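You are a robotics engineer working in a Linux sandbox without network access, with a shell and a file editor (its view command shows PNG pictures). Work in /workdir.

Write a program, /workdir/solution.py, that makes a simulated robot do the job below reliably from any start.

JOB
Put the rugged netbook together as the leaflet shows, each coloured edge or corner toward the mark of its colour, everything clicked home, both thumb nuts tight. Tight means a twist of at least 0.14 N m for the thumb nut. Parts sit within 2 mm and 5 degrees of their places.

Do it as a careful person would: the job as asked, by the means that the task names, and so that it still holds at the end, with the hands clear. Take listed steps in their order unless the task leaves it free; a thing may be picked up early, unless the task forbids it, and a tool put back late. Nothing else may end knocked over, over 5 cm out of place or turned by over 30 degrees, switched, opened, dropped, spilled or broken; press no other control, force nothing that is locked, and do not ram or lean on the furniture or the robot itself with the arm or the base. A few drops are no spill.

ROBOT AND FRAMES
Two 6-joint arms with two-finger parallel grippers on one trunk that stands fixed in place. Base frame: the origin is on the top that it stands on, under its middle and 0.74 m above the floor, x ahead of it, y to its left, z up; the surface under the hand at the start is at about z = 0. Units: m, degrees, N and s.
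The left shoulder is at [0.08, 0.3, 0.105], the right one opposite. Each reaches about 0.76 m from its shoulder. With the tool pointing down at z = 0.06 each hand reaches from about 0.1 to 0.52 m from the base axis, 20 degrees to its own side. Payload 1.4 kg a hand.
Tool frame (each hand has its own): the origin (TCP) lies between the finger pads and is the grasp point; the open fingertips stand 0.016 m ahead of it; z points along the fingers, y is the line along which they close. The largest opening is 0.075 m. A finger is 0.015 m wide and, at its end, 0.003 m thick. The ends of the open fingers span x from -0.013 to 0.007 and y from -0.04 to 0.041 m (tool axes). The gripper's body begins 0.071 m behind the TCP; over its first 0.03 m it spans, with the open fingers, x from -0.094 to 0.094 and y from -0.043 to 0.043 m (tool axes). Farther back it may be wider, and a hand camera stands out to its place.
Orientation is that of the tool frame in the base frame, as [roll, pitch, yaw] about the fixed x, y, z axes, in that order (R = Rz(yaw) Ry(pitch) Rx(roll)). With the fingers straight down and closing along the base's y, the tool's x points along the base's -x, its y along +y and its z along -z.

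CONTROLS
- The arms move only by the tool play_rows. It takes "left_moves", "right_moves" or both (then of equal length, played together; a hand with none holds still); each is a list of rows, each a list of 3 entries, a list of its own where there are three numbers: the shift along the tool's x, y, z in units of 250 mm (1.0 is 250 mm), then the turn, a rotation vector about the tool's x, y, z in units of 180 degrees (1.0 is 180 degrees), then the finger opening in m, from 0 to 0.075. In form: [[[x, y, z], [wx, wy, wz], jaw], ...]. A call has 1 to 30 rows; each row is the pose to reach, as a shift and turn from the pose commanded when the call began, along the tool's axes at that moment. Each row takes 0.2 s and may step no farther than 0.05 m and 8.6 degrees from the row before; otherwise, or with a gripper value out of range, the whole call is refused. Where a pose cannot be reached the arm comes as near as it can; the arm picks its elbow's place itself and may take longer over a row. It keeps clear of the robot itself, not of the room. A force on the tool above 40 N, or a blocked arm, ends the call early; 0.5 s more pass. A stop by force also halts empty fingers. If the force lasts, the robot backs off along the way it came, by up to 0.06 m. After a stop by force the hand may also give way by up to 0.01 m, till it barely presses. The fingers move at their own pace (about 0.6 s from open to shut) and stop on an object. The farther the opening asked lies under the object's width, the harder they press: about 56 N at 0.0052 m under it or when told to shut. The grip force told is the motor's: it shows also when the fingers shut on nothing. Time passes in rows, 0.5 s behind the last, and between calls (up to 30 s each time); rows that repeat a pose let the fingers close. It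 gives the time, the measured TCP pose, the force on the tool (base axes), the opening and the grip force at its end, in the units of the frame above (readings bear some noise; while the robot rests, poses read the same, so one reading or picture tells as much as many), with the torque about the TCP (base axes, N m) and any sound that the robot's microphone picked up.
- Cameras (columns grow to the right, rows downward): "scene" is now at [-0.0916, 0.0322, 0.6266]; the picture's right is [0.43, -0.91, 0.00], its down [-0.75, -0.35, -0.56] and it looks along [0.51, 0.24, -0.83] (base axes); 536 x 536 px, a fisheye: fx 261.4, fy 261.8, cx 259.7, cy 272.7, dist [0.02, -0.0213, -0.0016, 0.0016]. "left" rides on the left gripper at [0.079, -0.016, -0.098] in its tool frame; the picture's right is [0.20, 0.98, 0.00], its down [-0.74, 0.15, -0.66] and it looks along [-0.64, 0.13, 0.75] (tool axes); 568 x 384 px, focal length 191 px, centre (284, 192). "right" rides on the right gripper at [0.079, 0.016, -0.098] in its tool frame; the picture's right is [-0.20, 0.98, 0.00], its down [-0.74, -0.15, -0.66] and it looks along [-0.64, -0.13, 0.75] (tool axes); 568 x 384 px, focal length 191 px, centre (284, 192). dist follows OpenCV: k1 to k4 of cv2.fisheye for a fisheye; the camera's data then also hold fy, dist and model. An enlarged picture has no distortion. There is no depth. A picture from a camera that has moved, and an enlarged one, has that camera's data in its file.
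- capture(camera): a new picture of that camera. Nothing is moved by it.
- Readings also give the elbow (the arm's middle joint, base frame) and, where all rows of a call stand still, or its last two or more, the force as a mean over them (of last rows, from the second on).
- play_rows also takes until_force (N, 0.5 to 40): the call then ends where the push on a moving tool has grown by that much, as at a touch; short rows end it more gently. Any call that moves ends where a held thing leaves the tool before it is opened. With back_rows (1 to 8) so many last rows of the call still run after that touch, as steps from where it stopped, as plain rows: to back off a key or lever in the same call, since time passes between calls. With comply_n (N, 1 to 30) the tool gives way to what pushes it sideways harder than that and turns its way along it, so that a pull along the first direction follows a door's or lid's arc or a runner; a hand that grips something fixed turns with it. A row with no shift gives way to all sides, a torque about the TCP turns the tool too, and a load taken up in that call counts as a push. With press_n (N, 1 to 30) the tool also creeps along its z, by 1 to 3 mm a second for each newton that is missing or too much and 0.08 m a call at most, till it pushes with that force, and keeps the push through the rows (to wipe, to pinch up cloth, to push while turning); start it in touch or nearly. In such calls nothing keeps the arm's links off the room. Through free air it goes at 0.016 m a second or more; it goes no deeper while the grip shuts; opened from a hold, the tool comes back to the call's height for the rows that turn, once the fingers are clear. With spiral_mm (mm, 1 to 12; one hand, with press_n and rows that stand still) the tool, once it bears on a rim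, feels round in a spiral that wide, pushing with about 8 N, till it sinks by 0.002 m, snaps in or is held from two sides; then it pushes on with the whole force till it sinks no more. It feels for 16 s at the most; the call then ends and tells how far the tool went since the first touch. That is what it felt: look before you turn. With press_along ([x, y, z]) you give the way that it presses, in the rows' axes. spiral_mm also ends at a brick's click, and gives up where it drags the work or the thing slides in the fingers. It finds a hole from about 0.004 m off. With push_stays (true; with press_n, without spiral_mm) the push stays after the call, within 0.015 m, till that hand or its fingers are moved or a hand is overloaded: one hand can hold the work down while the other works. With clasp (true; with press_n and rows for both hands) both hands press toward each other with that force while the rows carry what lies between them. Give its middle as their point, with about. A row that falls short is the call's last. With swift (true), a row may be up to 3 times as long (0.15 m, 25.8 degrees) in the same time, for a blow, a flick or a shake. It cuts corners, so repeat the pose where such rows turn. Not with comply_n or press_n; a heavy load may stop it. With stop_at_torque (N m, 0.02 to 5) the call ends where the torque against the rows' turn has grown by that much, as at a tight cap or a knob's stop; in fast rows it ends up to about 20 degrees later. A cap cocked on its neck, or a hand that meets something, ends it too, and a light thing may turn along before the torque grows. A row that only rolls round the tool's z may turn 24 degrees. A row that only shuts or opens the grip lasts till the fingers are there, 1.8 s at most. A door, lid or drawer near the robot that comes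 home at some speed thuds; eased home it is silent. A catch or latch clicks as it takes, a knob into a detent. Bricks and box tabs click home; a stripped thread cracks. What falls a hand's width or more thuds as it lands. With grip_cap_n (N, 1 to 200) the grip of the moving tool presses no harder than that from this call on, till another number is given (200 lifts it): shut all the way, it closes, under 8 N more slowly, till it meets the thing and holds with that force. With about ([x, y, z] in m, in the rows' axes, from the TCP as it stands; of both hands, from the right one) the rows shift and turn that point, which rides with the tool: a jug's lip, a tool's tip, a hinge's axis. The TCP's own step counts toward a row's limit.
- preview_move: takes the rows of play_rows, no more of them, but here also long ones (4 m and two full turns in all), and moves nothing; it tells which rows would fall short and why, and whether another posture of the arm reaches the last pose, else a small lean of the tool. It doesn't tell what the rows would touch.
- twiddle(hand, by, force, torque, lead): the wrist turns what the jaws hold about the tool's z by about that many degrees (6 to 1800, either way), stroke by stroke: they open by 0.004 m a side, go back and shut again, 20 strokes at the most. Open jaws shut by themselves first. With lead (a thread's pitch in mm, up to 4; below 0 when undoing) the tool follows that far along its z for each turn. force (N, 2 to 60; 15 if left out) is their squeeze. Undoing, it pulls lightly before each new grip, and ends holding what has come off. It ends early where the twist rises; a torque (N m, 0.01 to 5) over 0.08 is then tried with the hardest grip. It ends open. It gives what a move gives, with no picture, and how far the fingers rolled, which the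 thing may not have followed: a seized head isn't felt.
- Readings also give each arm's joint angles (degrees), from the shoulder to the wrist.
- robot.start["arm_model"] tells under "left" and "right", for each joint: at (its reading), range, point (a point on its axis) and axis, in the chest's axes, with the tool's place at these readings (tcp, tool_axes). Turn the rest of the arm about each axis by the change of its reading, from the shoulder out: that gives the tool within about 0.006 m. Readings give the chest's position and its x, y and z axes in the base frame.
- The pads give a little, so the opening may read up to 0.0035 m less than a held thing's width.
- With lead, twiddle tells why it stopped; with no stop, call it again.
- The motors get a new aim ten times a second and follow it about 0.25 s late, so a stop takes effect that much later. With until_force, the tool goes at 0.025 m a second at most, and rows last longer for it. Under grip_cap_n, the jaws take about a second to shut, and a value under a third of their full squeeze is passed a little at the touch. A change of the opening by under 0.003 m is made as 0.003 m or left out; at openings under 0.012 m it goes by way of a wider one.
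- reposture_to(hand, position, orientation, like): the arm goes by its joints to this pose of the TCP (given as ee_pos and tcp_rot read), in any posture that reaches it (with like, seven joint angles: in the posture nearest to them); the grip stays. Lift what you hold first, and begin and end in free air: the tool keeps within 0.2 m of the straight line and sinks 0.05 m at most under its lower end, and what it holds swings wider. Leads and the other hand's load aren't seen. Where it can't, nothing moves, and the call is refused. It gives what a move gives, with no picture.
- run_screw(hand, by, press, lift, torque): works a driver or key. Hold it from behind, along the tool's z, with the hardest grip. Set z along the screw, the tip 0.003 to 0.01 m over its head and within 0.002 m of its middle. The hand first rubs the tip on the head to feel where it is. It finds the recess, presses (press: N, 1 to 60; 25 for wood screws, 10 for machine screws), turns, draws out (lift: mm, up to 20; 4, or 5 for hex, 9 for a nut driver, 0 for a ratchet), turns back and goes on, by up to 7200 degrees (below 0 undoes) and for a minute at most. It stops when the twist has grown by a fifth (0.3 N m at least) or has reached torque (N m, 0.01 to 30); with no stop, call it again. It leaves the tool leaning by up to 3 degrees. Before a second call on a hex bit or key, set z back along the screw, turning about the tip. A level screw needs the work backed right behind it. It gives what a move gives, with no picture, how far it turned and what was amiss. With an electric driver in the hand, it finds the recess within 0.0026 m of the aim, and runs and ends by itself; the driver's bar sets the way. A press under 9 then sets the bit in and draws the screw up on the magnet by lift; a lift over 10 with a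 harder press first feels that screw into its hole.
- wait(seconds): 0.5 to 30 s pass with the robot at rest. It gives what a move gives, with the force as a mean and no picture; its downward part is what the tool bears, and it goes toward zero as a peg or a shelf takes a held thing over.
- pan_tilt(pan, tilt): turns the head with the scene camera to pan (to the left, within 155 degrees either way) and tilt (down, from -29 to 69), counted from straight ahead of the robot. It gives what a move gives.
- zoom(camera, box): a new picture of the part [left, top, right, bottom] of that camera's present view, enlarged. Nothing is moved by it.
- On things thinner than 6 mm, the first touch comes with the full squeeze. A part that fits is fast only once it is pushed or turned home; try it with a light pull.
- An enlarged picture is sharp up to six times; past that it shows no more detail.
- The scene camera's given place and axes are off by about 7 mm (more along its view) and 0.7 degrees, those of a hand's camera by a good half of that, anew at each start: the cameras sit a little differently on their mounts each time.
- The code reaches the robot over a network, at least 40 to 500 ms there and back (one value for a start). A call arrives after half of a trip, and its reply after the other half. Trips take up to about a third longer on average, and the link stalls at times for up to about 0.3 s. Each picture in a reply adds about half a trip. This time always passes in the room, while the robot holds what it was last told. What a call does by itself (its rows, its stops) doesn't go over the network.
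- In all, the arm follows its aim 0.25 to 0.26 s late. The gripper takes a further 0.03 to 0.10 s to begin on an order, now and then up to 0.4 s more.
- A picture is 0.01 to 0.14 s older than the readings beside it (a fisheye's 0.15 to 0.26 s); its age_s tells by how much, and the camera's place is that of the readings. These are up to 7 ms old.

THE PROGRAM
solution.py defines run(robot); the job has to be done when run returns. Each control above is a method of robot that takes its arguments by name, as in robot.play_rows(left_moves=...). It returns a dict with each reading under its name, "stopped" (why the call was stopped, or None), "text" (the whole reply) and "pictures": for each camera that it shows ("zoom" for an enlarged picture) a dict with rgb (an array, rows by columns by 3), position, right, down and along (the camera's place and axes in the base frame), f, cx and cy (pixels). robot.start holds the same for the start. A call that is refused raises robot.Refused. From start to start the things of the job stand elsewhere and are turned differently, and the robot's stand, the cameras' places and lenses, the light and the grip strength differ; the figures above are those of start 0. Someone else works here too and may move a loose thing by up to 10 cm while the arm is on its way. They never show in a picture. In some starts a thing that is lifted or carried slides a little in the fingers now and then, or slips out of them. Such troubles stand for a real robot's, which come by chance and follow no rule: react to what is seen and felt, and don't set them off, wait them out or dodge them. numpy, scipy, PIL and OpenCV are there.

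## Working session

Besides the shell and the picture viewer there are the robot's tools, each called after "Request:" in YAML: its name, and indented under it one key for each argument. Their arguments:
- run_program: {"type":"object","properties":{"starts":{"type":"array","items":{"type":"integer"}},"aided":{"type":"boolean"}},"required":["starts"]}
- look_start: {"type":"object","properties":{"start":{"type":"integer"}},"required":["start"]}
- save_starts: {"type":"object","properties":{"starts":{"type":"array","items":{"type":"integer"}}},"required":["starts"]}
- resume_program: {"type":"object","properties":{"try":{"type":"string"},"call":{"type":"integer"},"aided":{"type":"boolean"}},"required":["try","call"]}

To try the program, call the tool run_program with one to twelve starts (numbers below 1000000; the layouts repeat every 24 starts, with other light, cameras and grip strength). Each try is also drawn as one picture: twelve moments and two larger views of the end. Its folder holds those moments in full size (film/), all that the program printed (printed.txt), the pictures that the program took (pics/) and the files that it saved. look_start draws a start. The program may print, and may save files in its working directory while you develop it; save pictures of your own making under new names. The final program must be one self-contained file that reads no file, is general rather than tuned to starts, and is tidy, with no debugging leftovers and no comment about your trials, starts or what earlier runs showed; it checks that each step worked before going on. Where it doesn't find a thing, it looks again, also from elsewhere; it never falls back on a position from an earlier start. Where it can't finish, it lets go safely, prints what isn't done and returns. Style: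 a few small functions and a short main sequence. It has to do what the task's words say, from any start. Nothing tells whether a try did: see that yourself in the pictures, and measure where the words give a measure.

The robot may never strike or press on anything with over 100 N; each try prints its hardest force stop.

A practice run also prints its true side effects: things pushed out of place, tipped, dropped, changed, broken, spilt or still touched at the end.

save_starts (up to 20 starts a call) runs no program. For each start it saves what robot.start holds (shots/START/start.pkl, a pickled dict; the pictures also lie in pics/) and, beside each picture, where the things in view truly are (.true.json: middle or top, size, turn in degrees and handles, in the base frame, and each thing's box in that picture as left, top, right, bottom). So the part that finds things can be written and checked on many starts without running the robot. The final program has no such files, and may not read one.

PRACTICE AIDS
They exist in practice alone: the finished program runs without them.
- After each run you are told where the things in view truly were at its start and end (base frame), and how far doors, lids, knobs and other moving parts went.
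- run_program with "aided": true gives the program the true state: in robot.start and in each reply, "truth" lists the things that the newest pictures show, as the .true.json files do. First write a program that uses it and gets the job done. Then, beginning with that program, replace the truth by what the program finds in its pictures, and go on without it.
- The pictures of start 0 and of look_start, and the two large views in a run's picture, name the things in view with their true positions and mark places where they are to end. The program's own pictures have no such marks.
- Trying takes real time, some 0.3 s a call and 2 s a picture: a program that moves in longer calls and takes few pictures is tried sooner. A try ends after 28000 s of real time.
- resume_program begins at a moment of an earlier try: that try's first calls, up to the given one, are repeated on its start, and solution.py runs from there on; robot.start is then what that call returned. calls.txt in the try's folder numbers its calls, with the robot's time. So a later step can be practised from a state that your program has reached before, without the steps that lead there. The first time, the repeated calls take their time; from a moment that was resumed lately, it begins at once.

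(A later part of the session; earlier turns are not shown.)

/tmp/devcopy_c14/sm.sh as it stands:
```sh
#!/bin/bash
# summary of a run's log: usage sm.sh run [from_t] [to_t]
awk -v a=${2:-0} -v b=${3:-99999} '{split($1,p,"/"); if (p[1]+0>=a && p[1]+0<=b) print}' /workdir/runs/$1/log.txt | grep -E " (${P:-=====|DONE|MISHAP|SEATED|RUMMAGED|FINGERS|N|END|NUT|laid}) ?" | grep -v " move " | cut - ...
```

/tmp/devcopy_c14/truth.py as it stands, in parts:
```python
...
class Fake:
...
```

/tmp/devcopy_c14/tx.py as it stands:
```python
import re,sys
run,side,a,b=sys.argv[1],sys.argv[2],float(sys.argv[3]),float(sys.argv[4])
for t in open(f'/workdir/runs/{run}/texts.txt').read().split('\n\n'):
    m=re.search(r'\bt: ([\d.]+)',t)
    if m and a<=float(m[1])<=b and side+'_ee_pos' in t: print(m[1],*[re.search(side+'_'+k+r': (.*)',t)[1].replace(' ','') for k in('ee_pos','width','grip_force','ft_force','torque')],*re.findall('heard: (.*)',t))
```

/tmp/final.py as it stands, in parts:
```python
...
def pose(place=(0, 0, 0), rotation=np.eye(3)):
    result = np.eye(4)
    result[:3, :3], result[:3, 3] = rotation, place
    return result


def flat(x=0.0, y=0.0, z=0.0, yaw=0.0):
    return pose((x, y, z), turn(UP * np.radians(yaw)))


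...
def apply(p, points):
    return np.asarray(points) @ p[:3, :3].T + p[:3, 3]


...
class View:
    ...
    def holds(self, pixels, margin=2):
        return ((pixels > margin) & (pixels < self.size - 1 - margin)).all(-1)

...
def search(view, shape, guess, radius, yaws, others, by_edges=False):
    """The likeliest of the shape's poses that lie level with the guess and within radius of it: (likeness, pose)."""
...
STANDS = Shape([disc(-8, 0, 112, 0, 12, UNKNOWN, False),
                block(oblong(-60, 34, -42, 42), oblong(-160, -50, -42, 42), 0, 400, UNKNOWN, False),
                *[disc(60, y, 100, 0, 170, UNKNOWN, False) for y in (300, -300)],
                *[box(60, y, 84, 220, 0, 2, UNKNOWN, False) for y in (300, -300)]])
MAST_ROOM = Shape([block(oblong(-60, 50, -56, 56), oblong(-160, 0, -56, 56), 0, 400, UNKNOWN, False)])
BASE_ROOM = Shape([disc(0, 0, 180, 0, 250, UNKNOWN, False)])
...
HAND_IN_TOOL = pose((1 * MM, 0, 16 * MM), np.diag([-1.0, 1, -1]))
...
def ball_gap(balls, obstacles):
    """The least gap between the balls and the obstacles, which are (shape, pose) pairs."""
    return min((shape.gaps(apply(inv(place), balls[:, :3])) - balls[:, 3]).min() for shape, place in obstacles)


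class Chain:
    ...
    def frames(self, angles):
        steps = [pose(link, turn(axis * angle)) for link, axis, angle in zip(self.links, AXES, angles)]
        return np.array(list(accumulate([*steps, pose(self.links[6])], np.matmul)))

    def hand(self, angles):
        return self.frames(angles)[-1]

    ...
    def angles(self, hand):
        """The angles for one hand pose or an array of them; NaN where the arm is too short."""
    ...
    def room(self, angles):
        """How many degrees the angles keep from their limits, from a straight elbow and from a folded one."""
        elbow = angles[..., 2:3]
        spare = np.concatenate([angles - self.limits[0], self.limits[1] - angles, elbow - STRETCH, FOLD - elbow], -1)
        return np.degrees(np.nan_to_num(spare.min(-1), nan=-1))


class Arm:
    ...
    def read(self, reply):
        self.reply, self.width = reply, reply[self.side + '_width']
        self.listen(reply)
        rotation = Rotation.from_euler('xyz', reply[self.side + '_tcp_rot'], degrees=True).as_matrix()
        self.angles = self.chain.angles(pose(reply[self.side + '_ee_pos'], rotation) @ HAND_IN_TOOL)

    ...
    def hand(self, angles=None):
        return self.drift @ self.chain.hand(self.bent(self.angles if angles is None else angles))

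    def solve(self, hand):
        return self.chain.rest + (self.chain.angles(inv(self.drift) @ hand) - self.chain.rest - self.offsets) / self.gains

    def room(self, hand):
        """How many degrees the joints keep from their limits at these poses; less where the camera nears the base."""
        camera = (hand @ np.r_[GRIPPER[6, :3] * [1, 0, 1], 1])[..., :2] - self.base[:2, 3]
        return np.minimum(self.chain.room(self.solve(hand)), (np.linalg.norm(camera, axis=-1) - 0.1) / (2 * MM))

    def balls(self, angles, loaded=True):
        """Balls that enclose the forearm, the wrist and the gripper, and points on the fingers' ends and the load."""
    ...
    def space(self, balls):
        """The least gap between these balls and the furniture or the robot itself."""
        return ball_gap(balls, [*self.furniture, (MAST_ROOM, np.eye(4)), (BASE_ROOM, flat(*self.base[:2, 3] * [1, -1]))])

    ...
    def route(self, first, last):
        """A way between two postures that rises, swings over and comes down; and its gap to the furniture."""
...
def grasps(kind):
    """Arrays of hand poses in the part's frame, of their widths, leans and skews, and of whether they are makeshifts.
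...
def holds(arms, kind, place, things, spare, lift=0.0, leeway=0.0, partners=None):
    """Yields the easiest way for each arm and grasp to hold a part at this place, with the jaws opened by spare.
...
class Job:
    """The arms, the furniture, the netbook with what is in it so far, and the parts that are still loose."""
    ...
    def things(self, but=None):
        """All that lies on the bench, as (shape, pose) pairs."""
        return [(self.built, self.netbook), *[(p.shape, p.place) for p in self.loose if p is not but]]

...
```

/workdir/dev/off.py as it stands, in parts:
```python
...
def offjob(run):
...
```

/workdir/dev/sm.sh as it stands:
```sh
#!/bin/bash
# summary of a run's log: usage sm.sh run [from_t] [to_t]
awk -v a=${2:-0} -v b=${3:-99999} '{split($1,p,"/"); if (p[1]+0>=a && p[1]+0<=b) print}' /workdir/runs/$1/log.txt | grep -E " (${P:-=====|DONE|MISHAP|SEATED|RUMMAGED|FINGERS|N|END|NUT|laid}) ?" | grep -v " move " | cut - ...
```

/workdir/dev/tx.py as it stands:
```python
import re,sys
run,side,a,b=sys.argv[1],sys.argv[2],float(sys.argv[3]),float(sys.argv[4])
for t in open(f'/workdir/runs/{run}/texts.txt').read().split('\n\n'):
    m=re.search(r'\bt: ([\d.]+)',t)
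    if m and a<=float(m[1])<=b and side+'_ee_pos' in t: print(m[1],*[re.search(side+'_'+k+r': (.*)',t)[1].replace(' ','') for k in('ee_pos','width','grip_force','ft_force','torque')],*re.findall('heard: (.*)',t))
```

View /workdir/tmp/m0.png

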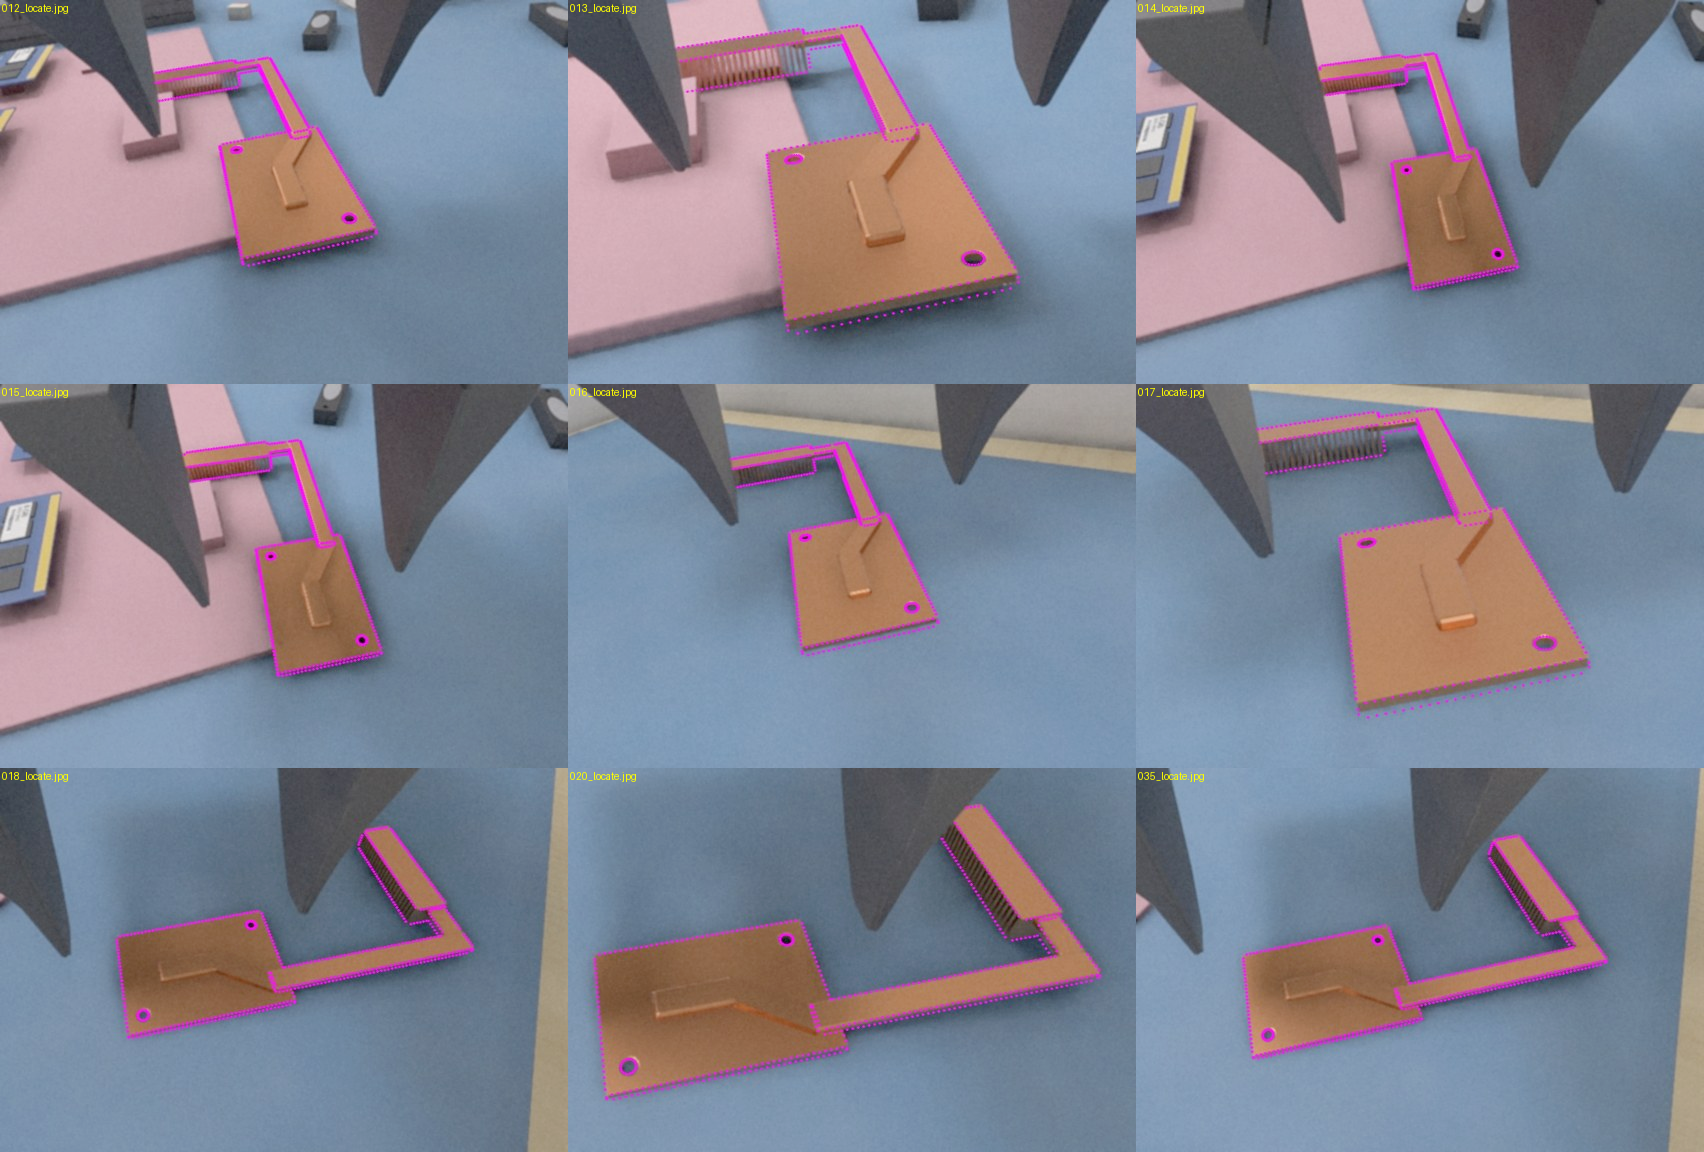

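```bash
cd /workdir/dev && cat > t_19b.py <<'E'
from off import *
job,V=offjob('030_start19')
part=[p for p in job.loose if p.kind=='nut'][1]; print(part.place[:3,3]); job.loose=[part]
G=grasps('nut')
for arm in job.arms:
    print(arm.side,np.degrees(arm.chain.limits).round(0).tolist())
    hands=np.array([part.place@flat(yaw=15*k)@G[0][:19] for k in range(24)])
    A=arm.solve(hands); R=arm.chain.room(A); R2=arm.room(hands); rows=[]
    for k,n in np.argwhere(R>-12):
        if np.isnan(A[k,n]).any(): continue
        b=arm.balls(A[k,n],loaded=False)[:-2]
        mast=ball_gap(b,[(MAST_ROOM,np.eye(4))]); st=ball_gap(b,[(STANDS,np.eye(4))]); ob=ball_gap(b,[(BASE_ROOM,flat(*arm.base[:2,3]*[1,-1]))])
        cam=np.linalg.norm(apply(hands[k,n],[-.082,0,.117])[:2]-arm.base[:2,3])
        rows.append((min(R[k,n]*2,mast*1e3,st*1e3,ob*1e3,(cam-.1)*1e3,(b[:,2]-b[:,3]).min()*1e3),15*k,G[2][n],R[k,n],mast*1e3,st*1e3,ob*1e3,cam*1e3,(b[:,2]-b[:,3]).min()*1e3,*np.degrees(A[k,n])))
    print('worst yaw lean room mast stands otherbase cam clear | angles'); print(np.array(sorted(rows,reverse=True)[:14]).round(0).astype(int))
E
python3 t_19b.py; grep -h "would meet" ../runs/0[12]*/log.txt ../runs/030*/log.txt | sed 's/.*row [0-9]*: //' | cut -c1-40 | sort | uniq -c; grep -n "def \|preview" exp*.py | grep -i preview | head
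```

```text
[ 0.02 -0.18 -0.  ]
left [[-173.0, -88.0, -12.0, -254.0, -88.0, -118.0], [148.0, 118.0, 161.0, -78.0, 88.0, 118.0]]
worst yaw lean room mast stands otherbase cam clear | angles
[[   4   30   40    6    7    4    5  473    4  -77   37   84 -135  -38  112]
 [   0   30   35    6    9   10    0  480   12  -79   36   81 -130  -33  112]
 [  -1   30   30    5   13   19   -1  488   21  -80   36   79 -126  -28  113]
 [  -1   30   25    4   16   26   -1  495   28  -82   36   75 -122  -23  114]
 [  -2   30   20    3   19   33   -2  502   35  -83   37   72 -117  -18  115]
 [  -2   30   15    2   14   37   -2  509   41  -85   38   68 -113  -14  116]
 [  -4   15   40   26   31    2   -4  475    4  -77   47   64 -113  -40   92]
 [  -5  225  -45   42    8   34   -5  384    9  -86   28   88 -149  -32  -39]
 [  -6   15   35   25   33   10   -6  479   12  -78   46   63 -112  -35   93]
 [  -6   30   45    6   11    6    9  466   -6  -76   37   86 -139  -43  112]
 [  -6   30   10    1    9   34   -6  516   42  -87   40   64 -108   -9  117]
 [  -8   15   45   28   30   -8   -1  471   -6  -75   49   65 -114  -45   90]
 [  -8   15   30   23   34   19   -8  484   21  -79   45   62 -110  -30   95]
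 [ -10   30    5    0    3   30  -10  522   40  -88   42   59 -103   -4  118]]
right [[-148.0, -88.0, -12.0, -254.0, -88.0, -118.0], [173.0, 118.0, 161.0, -78.0, 88.0, 118.0]]
worst yaw lean room mast stands otherbase cam clear | angles
[[  15  165   25    7   21   26  316  117   28  134    4  123 -104  -13   29]
 [  14  165   30   10   14   22  315  121   21  136    9  120 -102  -14   26]
 [  12  180   35    7   49   32  336  128   12  145   10  123 -103  -19   30]
 [  10  180   30    5   51   25  336  126   21  143    5  125 -105  -18   33]
 [  10  165   20    5   28   25  315  113   35  132   -2  125 -106  -11   31]
 [   9   30   35    6    9   10  245  129   12   67    9  124 -104   20  -32]
 [   8  165   35   12    8   22  314  127   12  137   14  118 -100  -16   24]
 [   8   30   30    4   13   19  253  127   21   69    3  126 -105   18  -35]
 [   6  180   25    3   54   26  335  124   28  141   -1  127 -106  -16   37]
 [   6  165   15    3   35   23  317  111   41  130   -7  127 -108   -9   34]
 [   4   30   25    2   16   26  262  126   28   72   -2  128 -107   16  -39]
 [   4  195   40    3   78   26  353  130    4  155   11  127 -105  -25   33]
 [   4  180   40    9   47   32  337  132    4  146   16  121 -101  -21   27]
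 [   4   30   40    8    7    4  237  132    4   65   14  122 -102   22  -29]]
      7 the arm would meet the other arm; short 
     28 the arm would meet the robot's body; sho
exp1.py:33:    print(robot.preview_move(left_moves=[[[0,0,0.1],[0,0,0],.07],[[-2,0,0.1],[0,0,0],.07]]))
exp6.py:13:            t=robot.preview_move(left_moves=[[(k[:3]/.25).tolist(),(k[3:]/np.pi).tolist(),.075] for k in m])['text']
```

```bash
cd /workdir/dev && cat > t_body.py <<'E'
from off import *
job=Job(truth.Fake(1)); arms={a.side:a for a in job.arms}
def segs(arm,a):
    F=arm.chain.frames(a); P=F[:,:3,3]; h=F[-1]
    return dict(upper=np.linspace(P[1],P[2],12),fore=np.linspace(P[2],P[3],14),wrist=np.linspace(P[3],P[4],4),grip=np.linspace(P[4],apply(h,[.044,0,.1]),6),cam=apply(h,[[-.082,0,.117]]),tip=np.linspace(apply(h,[.03,0,.08]),h[:3,3],4))
def show(arm,a,tag):
    S=segs(arm,a); o=arm.base[:2,3]*[1,-1]
    print(tag,arm.side[0],np.degrees(a).round(0).astype(int),' '.join('%s %.0f@%.0f'%(k,np.hypot(v[:,0],v[:,1]).min()*1e3,v[np.hypot(v[:,0],v[:,1]).argmin(),2]*1e3) for k,v in S.items()),'| own cam %.0f'%(np.linalg.norm(S['cam'][0,:2]-arm.base[:2,3])*1e3),'other %.0f'%(min(np.linalg.norm(v[:,:2]-o,axis=1).min() for v in S.values())*1e3))
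near=[]
for f in sorted(glob.glob('/workdir/runs/0[23]*/texts.txt')):
    for t in open(f).read().split('\n\n'):
        for side,arm in arms.items():
            m=re.search(side+r'_ee_pos: (.*)',t); r=re.search(side+r'_tcp_rot: (.*)',t)
            if not m: continue
            bad=side+' hand out of reach' in t and "robot's body" in t
            p=json.loads(m[1])
            if not bad and (abs(p[1])<.02 or p[1]*arm.inward<0 or p[0]>.25): continue
            a=arm.chain.angles(pose(p,Rotation.from_euler('xyz',json.loads(r[1]),degrees=True).as_matrix())@HAND_IN_TOOL)
            if bad: show(arm,a,f[14:25])
            elif not np.isnan(a).any(): near.append((min(np.hypot(v[:,0],v[:,1]).min() for k,v in segs(arm,a).items()),f[14:25],arm,a))
near.sort(key=lambda n:n[0]); seen={}
for d,f,arm,a in near[:400]:
    k=(f,round(a[0],1))
    if k not in seen: seen[k]=1; show(arm,a,'ok '+f)
    if len(seen)>11: break
E
timeout 300 python3 t_body.py 2>&1 | cut -c1-190
```

```text
024_start8/ l [-89  26  86 -93  18 -49] upper 177@343 fore 65@280 wrist 81@181 grip 81@181 cam 181@175 tip 107@94 | own cam 280 other 230
025_start9/ l [-88  43  55 -98   2  88] upper 122@300 fore 72@286 wrist 168@265 grip 168@191 cam 157@122 tip 156@7 | own cam 463 other 149
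029_start21 r [ -16   -5  118 -101   -3    3] upper 304@368 fore 304@368 wrist 447@199 grip 436@118 cam 357@160 tip 395@29 | own cam 78 other 599
029_start21 r [ -16   -6  118 -101   -3    3] upper 303@368 fore 303@368 wrist 445@201 grip 435@121 cam 355@162 tip 394@31 | own cam 76 other 598
029_start21 r [   7   -3  118 -102   -2    1] upper 306@369 fore 306@369 wrist 387@190 grip 377@110 cam 325@156 tip 348@23 | own cam 78 other 595
029_start21 r [   8   -2  118 -101   -2    0] upper 307@369 fore 307@369 wrist 386@187 grip 376@108 cam 324@156 tip 346@22 | own cam 77 other 595
029_start21 r [   8    1  118 -102   -2    0] upper 308@105 fore 308@369 wrist 388@175 grip 376@97 cam 325@152 tip 344@15 | own cam 81 other 594
029_start21 r [   8    0  119 -102   -3    0] upper 308@105 fore 308@369 wrist 388@176 grip 376@98 cam 325@151 tip 345@15 | own cam 81 other 594
029_start22 r [  47   -8  124 -101   -8   27] upper 295@105 fore 249@272 wrist 250@183 grip 250@183 cam 335@159 tip 272@90 | own cam 93 other 470
030_start19 l [ -83   44   53 -101   14  -99] upper 130@296 fore 96@284 wrist 189@266 grip 194@192 cam 302@161 tip 224@97 | own cam 501 other 155
030_start19 l [ -73   29   79 -121  -33  112] upper 190@336 fore 147@299 wrist 190@257 grip 183@118 cam 180@205 tip 176@94 | own cam 468 other 130
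030_start19 l [ -72   29   80 -121  -33  112] upper 191@336 fore 148@294 wrist 189@257 grip 182@118 cam 180@205 tip 176@94 | own cam 467 other 132
030_start19 l [ -73   29   79 -121  -33  111] upper 190@336 fore 147@294 wrist 189@258 grip 182@119 cam 179@205 tip 175@94 | own cam 467 other 131
030_start19 l [ -72   29   80 -122  -33  112] upper 191@337 fore 148@294 wrist 189@257 grip 182@118 cam 179@205 tip 175@94 | own cam 466 other 132
030_start19 l [ -72   29   79 -121  -33  111] upper 191@336 fore 150@300 wrist 192@257 grip 184@118 cam 180@205 tip 177@94 | own cam 466 other 132
030_start19 l [ -72   29   80 -121  -33  112] upper 191@336 fore 149@293 wrist 190@256 grip 182@117 cam 179@203 tip 175@93 | own cam 466 other 133
030_start19 l [ -72   29   79 -121  -33  112] upper 190@336 fore 148@300 wrist 190@257 grip 183@118 cam 180@205 tip 176@94 | own cam 467 other 131
030_start19 l [ -72   29   80 -121  -33  112] upper 191@336 fore 149@293 wrist 190@256 grip 183@117 cam 180@203 tip 176@92 | own cam 466 other 133
ok 026_start14 r [ 89  34  62 -99  -1  11] upper 147@324 fore 66@310 wrist 136@298 grip 139@224 cam 91@153 tip 116@40 | own cam 302 other 176
ok 026_start14 r [  89   36   65 -103   -1   13] upper 139@317 fore 67@295 wrist 142@268 grip 145@194 cam 96@125 tip 120@10 | own cam 306 other 172
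ok 025_start9/ l [-88  42  49 -90   2  88] upper 123@301 fore 68@300 wrist 165@223 grip 165@141 cam 156@155 tip 150@40 | own cam 461 other 152
ok 028_start12 r [  82   32   74 -102    2  -16] upper 166@330 fore 103@293 wrist 148@187 grip 141@105 cam 69@132 tip 97@9 | own cam 271 other 212
ok 030_start32 r [  69   22   89 -112   -2  -70] upper 215@350 fore 164@295 wrist 190@261 grip 191@187 cam 72@118 tip 153@3 | own cam 335 other 266
ok 025_start16 r [ 71  14  80 -99 -14 -70] upper 238@361 fore 157@350 wrist 173@344 grip 175@271 cam 72@174 tip 180@83 | own cam 323 other 278
ok 028_start10 l [-73  35  52 -81  -7  28] upper 173@320 fore 144@324 wrist 205@258 grip 191@177 cam 82@213 tip 133@85 | own cam 306 other 228
ok 026_start4/ l [-76  27  75 -98  -3  22] upper 190@340 fore 133@312 wrist 170@215 grip 162@133 cam 83@160 tip 118@37 | own cam 264 other 245
ok 026_start4/ l [-85  46  42 -89  -2 -28] upper 119@289 fore 84@292 wrist 187@299 grip 189@225 cam 154@155 tip 167@41 | own cam 358 other 141
ok 025_start2/ r [  72   17   76 -105  -10  -41] upper 225@357 fore 152@346 wrist 174@341 grip 182@269 cam 85@172 tip 186@81 | own cam 295 other 277
ok 030_start19 r [  71   14   80 -106  -10  -40] upper 238@361 fore 155@350 wrist 171@345 grip 178@272 cam 87@175 tip 183@85 | own cam 281 other 290
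ok 028_start10 r [  85   27   80 -133    4   10] upper 177@340 fore 87@295 wrist 123@266 grip 148@199 cam 110@85 tip 171@101 | own cam 329 other 155
```

```bash
cd /workdir/dev && cat > t_19c.py <<'E'
from off import *
job,V=offjob('030_start19')
part=[p for p in job.loose if p.kind=='nut'][1]; job.loose=[part]; G=grasps('nut')
for leeway in (0,.008):
  for h in holds(job.arms[1:],'nut',part.place,job.things(part),.008,0,leeway):
    a=h.arm.solve(h.hand); g,way=h.arm.route(h.arm.ready,a); gaps=[h.arm.space(h.arm.balls(w)) for w in way]
    print(leeway,'%.1f'%h.strain,G[2][h.key[1]],np.degrees(a).round(),'route %.0f'%(g*1e3),'worst at',int(np.argmin(gaps)),len(way),np.degrees(way[np.argmin(gaps)]).round(),(h.arm.hand(way[np.argmin(gaps)])[:3,3]*1e3).round())
E
python3 t_19c.py
```

```text
0 4.3 20 [ 132.   -2.  125. -106.  -11.   31.] route -73 worst at 17 27 [103.   7. 100. -92. -13.  39.] [ 83. -95.  65.]
0 4.3 20 [ 132.   -2.  125. -106.  -11.   31.] route -73 worst at 17 27 [103.   7. 100. -92. -13.  39.] [ 83. -95.  65.]
0 4.4 15 [ 130.   -7.  127. -108.   -9.   34.] route -66 worst at 17 27 [101.   4. 102. -94. -10.  41.] [ 83. -94.  65.]
0 4.4 15 [ 130.   -7.  127. -108.   -9.   34.] route -66 worst at 17 27 [101.   4. 102. -94. -10.  41.] [ 83. -94.  65.]
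0 5.0 25 [ 134.    4.  123. -104.  -13.   29.] route -84 worst at 18 27 [110.   8. 101. -90. -15.  35.] [  67. -109.   65.]
0 5.0 25 [ 134.    4.  123. -104.  -13.   29.] route -84 worst at 18 27 [110.   8. 101. -90. -15.  35.] [  67. -109.   65.]
0 6.2 30 [ 136.    9.  120. -102.  -14.   26.] route -96 worst at 18 27 [111.  13. 100. -87. -17.  32.] [  67. -109.   65.]
0 6.2 30 [ 136.    9.  120. -102.  -14.   26.] route -96 worst at 18 27 [111.  13. 100. -87. -17.  32.] [  67. -109.   65.]
0 7.8 35 [ 137.   14.  118. -100.  -16.   24.] route -105 worst at 18 27 [113.  17.  98. -85. -19.  29.] [  67. -109.   65.]
0 7.8 35 [ 137.   14.  118. -100.  -16.   24.] route -105 worst at 18 27 [113.  17.  98. -85. -19.  29.] [  67. -109.   65.]
0 10.7 40 [138.  20. 115. -98. -17.  21.] route -103 worst at 17 27 [108.  24.  92. -81. -21.  28.] [ 83. -95.  65.]
0 10.7 40 [138.  20. 115. -98. -17.  21.] route -103 worst at 17 27 [108.  24.  92. -81. -21.  28.] [ 83. -95.  65.]
0.008 4.3 20 [ 132.   -2.  125. -106.  -11.   31.] route -73 worst at 17 27 [103.   7. 100. -92. -13.  39.] [ 83. -95.  65.]
0.008 4.3 20 [ 132.   -2.  125. -106.  -11.   31.] route -73 worst at 17 27 [103.   7. 100. -92. -13.  39.] [ 83. -95.  65.]
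0.008 4.4 15 [ 130.   -7.  127. -108.   -9.   34.] route -66 worst at 17 27 [101.   4. 102. -94. -10.  41.] [ 83. -94.  65.]
0.008 4.4 15 [ 130.   -7.  127. -108.   -9.   34.] route -66 worst at 17 27 [101.   4. 102. -94. -10.  41.] [ 83. -94.  65.]
0.008 5.0 25 [ 134.    4.  123. -104.  -13.   29.] route -84 worst at 18 27 [110.   8. 101. -90. -15.  35.] [  67. -109.   65.]
0.008 5.0 25 [ 134.    4.  123. -104.  -13.   29.] route -84 worst at 18 27 [110.   8. 101. -90. -15.  35.] [  67. -109.   65.]
0.008 6.2 30 [ 136.    9.  120. -102.  -14.   26.] route -96 worst at 18 27 [111.  13. 100. -87. -17.  32.] [  67. -109.   65.]
0.008 6.2 30 [ 136.    9.  120. -102.  -14.   26.] route -96 worst at 18 27 [111.  13. 100. -87. -17.  32.] [  67. -109.   65.]
0.008 7.8 35 [ 137.   14.  118. -100.  -16.   24.] route -105 worst at 18 27 [113.  17.  98. -85. -19.  29.] [  67. -109.   65.]
0.008 7.8 35 [ 137.   14.  118. -100.  -16.   24.] route -105 worst at 18 27 [113.  17.  98. -85. -19.  29.] [  67. -109.   65.]
0.008 10.7 40 [138.  20. 115. -98. -17.  21.] route -103 worst at 17 27 [108.  24.  92. -81. -21.  28.] [ 83. -95.  65.]
0.008 10.7 40 [138.  20. 115. -98. -17.  21.] route -103 worst at 17 27 [108.  24.  92. -81. -21.  28.] [ 83. -95.  65.]
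```

```bash
cd /workdir/dev && awk '{split($1,p,"/"); if (p[1]+0>=473 && p[1]+0<=490) print}' ../runs/030_start19/log.txt | cut -c1-175; python3 tx.py 030_start19 right 478 490
```

```text
473/608 move right 1 [7.87, 3.33, 109.05, -130.82, -24.61, -47.05] [1.22, 1.31, 2.17, -3.8, -3.58, -0.89] [0.09, -0.37, 0.17, -0.32, -0.25, -0.02] [1.0, 1.0, 1.0, -1.0, -1.0, 
473/610 askew 0.74 0.75 [ 0.01 -0.43 -0.22  0.    0.    0.08]
473/610 locate heat sink 0.74 [ 0.01 -0.43 -0.23  0.03  0.01  0.08] [ 391.05 -300.49   -2.11]
473/610 pic 17 locate
476/612 move right 1 [7.2, 2.37, 111.58, -134.43, -23.1, -45.51] [-0.69, -1.39, 2.75, -3.94, 1.31, 1.59] [-0.23, -0.18, 0.05, -0.03, 0.03, 0.01] [-1.0, -1.0, 1.0, -1.0, 1.0, 1
476/612 align 0 [ 6.1  -0.18  0.    0.64 -3.76 -0.21] above 19.14
478/613 move right 1 [7.2, 1.11, 114.4, -139.38, -23.13, -45.52] [-0.23, -1.44, 2.87, -4.98, 0.0, 0.0] [-0.17, 0.03, 0.06, -0.29, 0.1, 0.22] [-1.0, -1.0, 1.0, -1.0, 0.0, 0.0] 
478/613 align 1 [ 0.76 -0.54  0.    0.07 -0.14  0.07] above 18.06
480/615 move right 0 [7.37, 4.25, 114.35, -139.08, -23.23, -45.74] [0.0, 3.17, 0.0, 0.0, 0.0, 0.0] [0.0, 0.26, 0.05, -0.1, -0.04, -0.08] [0.0, 1.0, 0.0, 0.0, 0.0, 0.0] [0.4, 1
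482/616 move right 1 [7.36, 3.99, 115.13, -140.1, -23.18, -45.65] [0.0, 0.0, 0.84, -1.12, 0.0, 0.0] [-0.08, 0.35, 0.4, -0.6, 0.04, 0.08] [0.0, 0.0, 1.0, -1.0, 0.0, 0.0] [0.4, 
482/616 trim [ 0.    0.   -2.54] -2.80
483/617 move right 1 [7.45, 3.64, 115.64, -140.7, -23.22, -45.73] [0.0, 0.0, 0.91, -1.2, 0.0, 0.0] [0.03, 0.27, 0.56, -0.72, -0.08, -0.18] [0.0, 0.0, 1.0, -1.0, 0.0, 0.0] [0.4
483/617 trim [-0.07 -0.41 -2.8 ] -2.94
485/619 move right 1 [7.42, 3.37, 116.03, -141.2, -23.14, -45.55] [0.0, 0.0, 0.95, -1.22, 0.0, 0.0] [-0.07, 0.57, 0.17, -0.35, 0.11, 0.14] [0.0, 0.0, 1.0, -1.0, 0.0, 0.0] [0.4
485/619 trim [-0.22 -0.44 -2.94] -3.14
486/620 move right 1 [7.49, 2.8, 116.85, -142.18, -23.26, -45.69] [0.0, 0.0, 0.99, -1.33, 0.0, 0.0] [0.08, 0.71, 0.08, -0.25, -0.08, -0.09] [0.0, 0.0, 1.0, -1.0, 0.0, 0.0] [0.
486/620 trim [-0.02 -0.53 -3.14] -3.54
488/621 move right 1 [7.41, 2.08, 117.79, -143.32, -23.18, -45.6] [0.0, 0.0, 1.01, -1.39, 0.0, 0.0] [0.01, 0.79, -0.04, -0.21, 0.03, -0.05] [0.0, 0.0, 1.0, -1.0, 0.0, 0.0] [0.
488/621 trim [ 0.06 -0.25 -3.54] -3.87
489/623 gripped [ 6.41  3.23  5.91  5.02 -3.16 -1.89] 6.70 40.00 59.40
489/623 MISHAP the fingers didn't close on the heat sink as they should
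480.0 [0.3782,-0.2956,0.0142] 0.0578 0.4 [-3.3,0.7,3.4] [-0.03,0.02,-0.11]
481.5 [0.3782,-0.2952,0.0144] 0.0578 0.6 [0.3,1.5,3.7] [-0.08,0.14,-0.08]
483.0 [0.3783,-0.2952,0.0145] 0.0578 0.1 [1.0,1.8,4.6] [-0.04,0.16,-0.03]
484.6 [0.378,-0.2951,0.0146] 0.0578 0.0 [0.6,1.0,6.1] [-0.06,0.14,-0.04]
486.2 [0.3778,-0.2954,0.0149] 0.0578 0.0 [0.6,0.5,5.6] [-0.08,0.15,-0.07]
487.7 [0.3773,-0.2956,0.0151] 0.0578 0.1 [-1.3,1.7,4.6] [-0.08,0.17,-0.08]
489.1 [0.3816,-0.2956,0.0193] 0.0067 59.4 [1.0,0.5,1.5] [-0.02,-0.04,0.03]
```

```bash
cd /workdir/dev && P="misfit|SEATED|allowance|touch|wiggled|eased|regauge|register" W=100 ./sm.sh 030_start19 3175 3330 | head -40; echo; P="misfit|SEATED|allowance|touch|regauge" W=100 ./sm.sh 030_start32 1149 1330 | head -40; P="pressed|tipped|PUSHED|MISHAP|push|misfit" W=150 ./sm.sh 030_start11 2000 2064; grep -A3 -B3 "force on the tool" ../runs/030_start11/log.txt | cut -c1-200 | head
```

```text
3175/3649 register 0.90 [-0.74 -0.39  0.81 -0.01  0.09  0.03]
3175/3650 misfit [ 0.1  -0.64 -0.32  0.27 -0.07 -0.07]
3220/3702 register 0.89 [ 0.36  3.06 -0.46 -0.06 -0.34  0.49]
3220/3702 regauge 0.90 [ 1.97  0.13  0.07  0.37 -0.02  0.06]
3227/3712 register 0.92 [ 0.73  0.16  0.54  0.03 -0.05 -0.01]
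3227/3712 regauge 0.86 [-0.   -0.    0.1   0.08 -0.04  0.02]
3241/3733 touch 8.91 depth 10.00
3244/3739 wiggled 8.93
3247/3742 eased 9.54
3247/3744 register 0.68 [-0.69 -0.15 -0.7  -0.02 -0.03  0.08]
3247/3744 regauge 0.84 [ 0.92  0.18 -0.54  0.17 -5.    0.  ]
3247/3745 misfit [-0.11  0.43  9.5  -0.4  -3.75 -0.02]
3247/3745 SEATED 0 0.46 11.80 10.00
3247/3745 allowance [ 0. -0.]
3251/3752 register 0.83 [ 0.07  0.95 -0.67 -0.07  0.09 -0.  ]
3251/3752 regauge 0.87 [-0.06  0.01  0.4   0.38 -0.19  0.08]
3256/3759 register 0.87 [ 0.32 -0.43  0.35  0.02  0.04 -0.09]
3256/3759 regauge 0.87 [-0.   -0.04  0.07  0.09 -0.01  0.01]
3274/3784 touch 10.56 depth 10.00
3278/3791 wiggled 10.59
3280/3795 eased 11.30
3280/3797 register 0.76 [ 0.03  0.2  -0.14 -0.04  0.01  0.01]
3280/3797 regauge 0.85 [ 0.67  0.19 -0.73  0.17 -3.13 -0.01]
3280/3798 misfit [ 0.23  1.7  10.78 -0.61 -2.64 -0.32]
3280/3798 SEATED 1 1.91 12.44 10.00
3280/3798 allowance [-0.12  0.72]
3284/3804 register 0.79 [-0.36  0.4  -0.34 -0.12  0.09  0.01]
3284/3804 regauge 0.86 [-0.02 -0.04  0.26  0.32 -0.11  0.02]
3289/3811 register 0.85 [ 0.19 -0.43  0.2   0.01  0.04 -0.08]
3289/3812 regauge 0.88 [ 0.   -0.05  0.1   0.09 -0.01  0.02]
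3306/3838 touch 11.42 depth 10.00
3310/3844 wiggled 11.17
3312/3850 eased 11.96
3312/3852 register 0.71 [-0.74  0.09 -0.19 -0.03 -0.01  0.08]
3312/3852 regauge 0.83 [ 0.32  0.08 -0.12  0.12 -1.87  0.04]
3312/3852 misfit [-0.75  1.75 12.22 -0.28 -1.36  0.01]
3312/3852 SEATED 2 1.91 13.07 10.00
3312/3852 allowance [-0.  0.]
3316/3859 register 0.79 [-0.71  0.11  0.5  -0.09  0.   -0.03]
3316/3859 regauge 0.82 [-0.06 -0.01  0.39  0.3  -0.16  0.07]

1186/1544 regauge 0.82 [-0.75  0.19  2.55 -0.03 -0.47 -0.09]
1191/1551 regauge 0.84 [ 0.08 -0.04  0.19  0.   -0.12 -0.01]
1204/1569 touch 6.51 depth 8.00
1211/1581 regauge 0.79 [ 0.03 -0.06  0.2   0.   -0.51  0.02]
1211/1581 misfit [-1.09 -0.58  7.11 -1.12 -0.03 -0.25]
1211/1581 SEATED 0 1.29 7.35 8.00
1211/1581 allowance [ 0.04 -0.2 ]
1214/1587 regauge 0.75 [-0.08  0.06  0.1  -0.   -0.11 -0.05]
1220/1596 regauge 0.82 [ 0.05 -0.02 -0.31 -0.    0.47  0.02]
1223/1600 regauge 0.81 [-0.14 -0.05  0.2   0.    0.19 -0.01]
1238/1620 touch 6.94 depth 8.00
1244/1631 regauge 0.78 [ 0.05 -0.04  0.32  0.   -0.66  0.02]
1244/1632 misfit [-1.45 -0.23  7.62 -0.98  0.42 -0.16]
1244/1632 SEATED 1 1.50 7.85 8.00
1244/1632 allowance [-0.01  0.06]
1248/1637 regauge 0.76 [-0.3   0.08 -0.15 -0.01  0.85 -0.03]
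1251/1643 regauge 0.80 [ 0.26 -0.03 -0.12  0.   -0.31  0.01]
1267/1662 touch 6.63 depth 8.00
1273/1675 regauge 0.73 [ 0.02 -0.03  0.17 -0.   -0.38  0.02]
1273/1675 misfit [-2.04 -0.44  7.37 -1.41  0.39 -0.09]
1273/1675 SEATED 2 2.10 7.67 8.00
1273/1675 allowance [ 0. -0.]
1276/1681 regauge 0.77 [-0.21  0.06  0.01 -0.01  0.32 -0.04]
1282/1691 regauge 0.79 [ 0.15 -0.04 -0.18  0.    0.05  0.01]
1287/1697 regauge 0.83 [-0.01 -0.01  0.07 -0.   -0.02  0.02]
1302/1719 touch 6.64 depth 8.00
1308/1732 regauge 0.74 [ 0.18 -0.   -0.03 -0.01 -0.61  0.02]
1308/1732 misfit [-2.56 -0.05  7.33 -1.81  0.23 -0.19]
1308/1732 SEATED 3 2.60 7.72 8.00
1308/1732 allowance [ 0.01 -0.08]
1312/1740 regauge 0.74 [-0.13  0.06  0.17  0.    0.1  -0.06]
1318/1748 regauge 0.79 [ 0.09 -0.03 -0.36  0.    0.22  0.  ]
2011/2892 tipped [-3.99  2.18 -3.14  0.12  3.94 -0.24] [0.12, 0.12, -0.67]
2012/2896 tipped [ 1.3  -1.89 -4.04 -0.88  3.46  0.22] [-5.11, 5.9, -4.31]
2014/2899 tipped [ 1.52 -0.19 -6.3  -0.64  1.43  0.01] [5.15, -2.06, -1.61]
2015/2902 tipped [ 0.93  0.58 -7.66 -0.24  0.65  0.1 ] [5.38, -2.99, -0.38]
2017/2905 tipped [-1.12 -0.73 -7.33  0.09  0.47  0.09] [6.42, -4.92, 0.18]
2018/2912 misfit [-0.38  0.47  1.41  0.4   0.63  0.05]
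2023/2922 push left 1.43 32.45 -0.00
2023/2926 misfit [-0.35 -1.47  8.09 -0.51  0.85  0.25]
2033/2938 pressed 10.00 [-2.62, 1.55, 10.27] False [395.1  148.91  42.85]
2034/2939 PUSHED 4.68 [ 1.56  1.07  4.07  0.62 -0.22 -0.17] False
2038/2944 push left 1.43 32.54 -0.00
2038/2948 misfit [-0.09 -0.55  3.33 -1.39  0.54  0.04]
2048/2960 pressed 10.00 [-1.37, 0.5, 11.28] False [392.26 149.29  42.06]
2050/2965 MISHAP the left arm was stopped: stopped in row 4 (left hand): the force on the tool passed its limit at 40 N (the readings are from after t
2044/2953 align 1 [ 1.64 -0.09  0.   -0.13  0.01 -0.05] above 10.32
2046/2955 move left 0 [-30.37, 26.9, 73.27, -100.18, 1.46, -54.36] [0.0, 2.02, 0.0, 0.0, 0.0, 0.0] [-0.05, 0.69, 0.1, -0.13, -0.01, 0.04] [0.0, 1.0, 0.0, 0.0, 0.0, 0.0] [0.44, 1.32, 0.8, 0.99, 0.87, 0
2048/2960 pressed 10.00 [-1.37, 0.5, 11.28] False [392.26 149.29  42.06]
2049.2 REPLY {'stopped': 'stopped in row 4 (left hand): the force on the tool passed its limit at 40 N (the readings are from after the stop); the commanded pose is now the measured one', 'heard': 'sn
2050/2965 MISHAP the left arm was stopped: stopped in row 4 (left hand): the force on the tool passed its limit at 40 N (the readings are from after the stop); the commanded pose is now the measured o
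2053/2968 move left 0 [-30.47, 26.18, 66.74, -92.52, 1.21, -54.43] [0.0, -0.61, -5.8, 6.43, 0.0, 0.0] [-0.02, -0.35, -0.24, -0.24, 0.0, -0.0] [0.0, -1.0, -1.0, 1.0, 0.0, 0.0] [0.44, 1.32, 0.8, 0.99, 0
2053/2968 route 113.67 13
2059/2973 move left 1 [-10.01, 11.54, 80.14, -91.68, 0.04, 0.01] [20.44, -14.99, 13.16, 0.6, -1.17, 54.44] [0.1, 0.25, -0.4, 0.25, 0.14, 0.2] [1.0, -1.0, -1.0, 1.0, -1.0, 1.0] [0.44, 1.32, 0.8, 0.99, 
```

```bash
cd /workdir/dev && awk '{split($1,p,"/"); if (p[1]+0>=1276 && p[1]+0<=1308) print}' ../runs/030_start32/log.txt | grep -v "pic\|regau" | cut -c1-200 | sed 's/\[[-0-9., ]*\] \[[-0-9., ]*\]*$//' ; python3 tx.py 030_start32 left 1287 1308; for r in ../runs/029_start2? ../runs/030_start*; do grep -E " (touch|wiggled|eased) " $r/log.txt | awk '$2=="touch"{t=$3;d=$5} $2=="wiggled"{printf "%s>%s/%s ",t,$3,d}'; done | fold -w 200
```

```text
1276/1679 move left 0 [-37.32, -7.33, 113.62, -101.13, 3.92, -57.34] [0.0, -0.84, -2.17, 3.1, 0.0, 0.0] [-0.02, 0.01, -0.19, -0.38, -0.04, 0.01] 
1276/1681 register 0.71 [-0.69  0.14  0.96 -0.   -0.16  0.02]
1276/1681 align 0 [ 6.36 -6.63 -0.   -3.61 -5.09  0.06] above 10.74
1279/1685 move left 1 [-37.68, -10.84, 116.46, -105.0, 3.96, -56.81] [-0.49, -3.26, 2.46, -4.25, 0.0, 0.62] [-0.1, -0.64, 0.53, -0.29, -0.02, 0.22] 
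1279/1685 align 1 [-0.93  0.42 -0.   -0.24 -0.44  0.11] above 8.26
1281/1687 move left 1 [-37.58, -10.2, 115.94, -104.51, 3.98, -56.92] [0.0, 0.0, 0.0, 0.2, 0.0, 0.11] [-0.2, -0.01, -0.01, -0.22, 0.05, 0.18] 
1281/1687 align 2 [ 0.46 -1.24 -0.   -0.51 -0.89 -0.03] above 8.39
1282/1689 move left 1 [-37.38, -10.19, 115.95, -104.51, 3.7, -57.1] [0.0, 0.0, 0.0, -0.22, -0.23, 0.0] [-0.08, 0.01, 0.08, -0.18, 0.16, -0.02] 
1282/1689 align 3 [ 0.58 -0.11 -0.   -0.1  -1.   -0.15] above 8.37
1282/1690 register 0.74 [ 0.98  0.23 -0.56  0.08  0.11  0.05]
1282/1691 align 0 [ 1.76 -1.94 -0.   -0.11 -1.06 -0.06] above 8.45
1285/1694 move left 1 [-37.31, -10.52, 116.18, -104.88, 3.44, -57.11] [0.0, 0.0, 0.0, -0.53, -0.16, 0.0] [-0.17, -0.29, 0.28, 0.14, 0.05, -0.04] 
1285/1694 align 1 [-1.52  0.68 -0.    0.56 -0.51 -0.27] above 8.13
1287/1696 move left 1 [-37.14, -10.23, 115.9, -104.62, 3.24, -57.36] [0.0, 0.0, 0.0, 0.4, -0.16, -0.28] [0.03, -0.0, -0.02, -0.03, 0.02, 0.16] 
1287/1696 align 2 [ 0.11  0.03 -0.    0.42 -1.04  0.18] above 8.15
1287/1697 register 0.72 [-0.32  0.2  -0.08  0.07  0.05  0.03]
1287/1698 align 0 [ 0.94 -0.93 -0.    0.51 -1.08  0.2 ] above 8.14
1290/1701 move left 1 [-37.02, -10.57, 116.22, -104.93, 3.23, -57.47] [0.0, 0.0, 0.0, -0.3, 0.0, 0.19] [0.23, -0.25, 0.25, -0.16, -0.0, -0.02] 
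1290/1701 align 1 [-0.06  0.78 -0.    0.57 -0.95  0.21] above 8.29
1291/1702 move left 1 [-37.25, -10.32, 115.97, -104.77, 3.45, -57.23] [0.0, 0.0, 0.0, 0.0, 0.22, 0.22] [0.15, -0.02, 0.02, -0.05, 0.13, 0.17] 
1291/1702 align 2 [ 0.15  0.92 -0.    0.44 -0.98  0.31] above 8.39
1292/1704 move left 1 [-37.4, -10.3, 115.95, -104.72, 3.63, -57.07] [0.0, 0.0, 0.0, 0.0, 0.31, 0.33] [0.05, 0.04, -0.03, 0.02, 0.17, 0.29] 
1292/1704 align 3 [ 0.05  0.66 -0.    0.33 -0.9   0.33] above 8.49
1294/1707 move left 0 [-37.45, -6.62, 115.98, -104.74, 3.46, -57.36] [0.0, 3.72, 0.0, 0.0, 0.0, 0.0] [-0.16, 0.27, 0.04, -0.15, 0.14, 0.13] 
1302/1719 touch 6.64 depth 8.00
1306/1726 wiggled 6.81
1307/1728 pressed 6.00 [-0.95, 0.85, 5.12] False [231.8  229.96  34.94]
1308/1730 eased 7.62
1308/1732 register 0.70 [ 0.21 -0.73 -0.14 -0.15 -0.   -0.14]
1308/1732 misfit [-2.56 -0.05  7.33 -1.81  0.23 -0.19]
1308/1732 SEATED 3 2.60 7.72 8.00
1308/1732 allowance [ 0.01 -0.08]
1289.5 [0.2377,0.223,0.0589] 0.015 55.4 [0.4,-1.4,0.3] [0.0,0.05,0.01]
1291.0 [0.2375,0.2228,0.059] 0.015 54.6 [1.3,-0.2,0.2] [-0.02,0.02,-0.04]
1292.4 [0.2376,0.223,0.0591] 0.015 55.3 [0.6,0.0,0.1] [-0.04,0.02,-0.05]
1294.5 [0.2349,0.2253,0.0492] 0.015 55.4 [-0.8,1.7,0.3] [0.02,0.05,0.02]
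1295.7 [0.2351,0.2252,0.049] 0.015 55.4 [-0.9,1.8,1.9] [-0.03,0.05,-0.01]
1297.0 [0.235,0.2257,0.049] 0.015 55.1 [-1.5,1.4,2.6] [-0.07,0.0,0.04]
1298.2 [0.2351,0.2256,0.049] 0.015 54.8 [-3.2,1.4,4.7] [-0.25,-0.05,0.01]
1299.5 [0.2351,0.2251,0.0489] 0.015 54.7 [-1.9,2.2,5.3] [-0.23,0.01,-0.02]
1300.8 [0.235,0.2251,0.049] 0.015 55.2 [-0.6,0.9,5.7] [-0.24,0.01,0.01]
1302.0 [0.2352,0.2256,0.0489] 0.015 54.8 [-1.8,0.8,6.6] [-0.29,-0.01,0.08]
1305.7 [0.2359,0.2262,0.049] 0.015 55.1 [-1.6,1.6,4.1] [-0.23,0.01,0.02]
1307.2 [0.2363,0.2253,0.0488] 0.015 54.7 [-0.8,0.9,5.1] [-0.02,0.04,0.04]
7.50>5.10/9.40 7.58>-0.48/9.40 4.30>4.35/4.00 2.68>-0.09/1.90 2.63>0.16/1.40 6.05>6.14/8.00 6.16>6.16/8.00 3.27>3.38/4.00 2.93>2.78/4.00 2.54>2.54/3.10 8.91>8.93/10.00 10.56>10.59/10.00 11.42>11.17/10
.00 11.32>11.55/10.00 11.09>11.35/10.00 10.83>11.06/10.00 8.27>8.31/10.00 10.22>10.07/10.00 10.62>10.68/10.00 11.14>11.34/10.00 11.13>11.58/10.00 9.90>9.91/9.40 6.51>6.74/8.00 6.94>7.30/8.00 6.63>7.18
/8.00 6.64>6.81/8.00 6.71>6.97/8.00 7.13>7.26/8.00 7.27>0.03/8.00 7.10>7.30/8.00 2.84>2.61/3.10 
```

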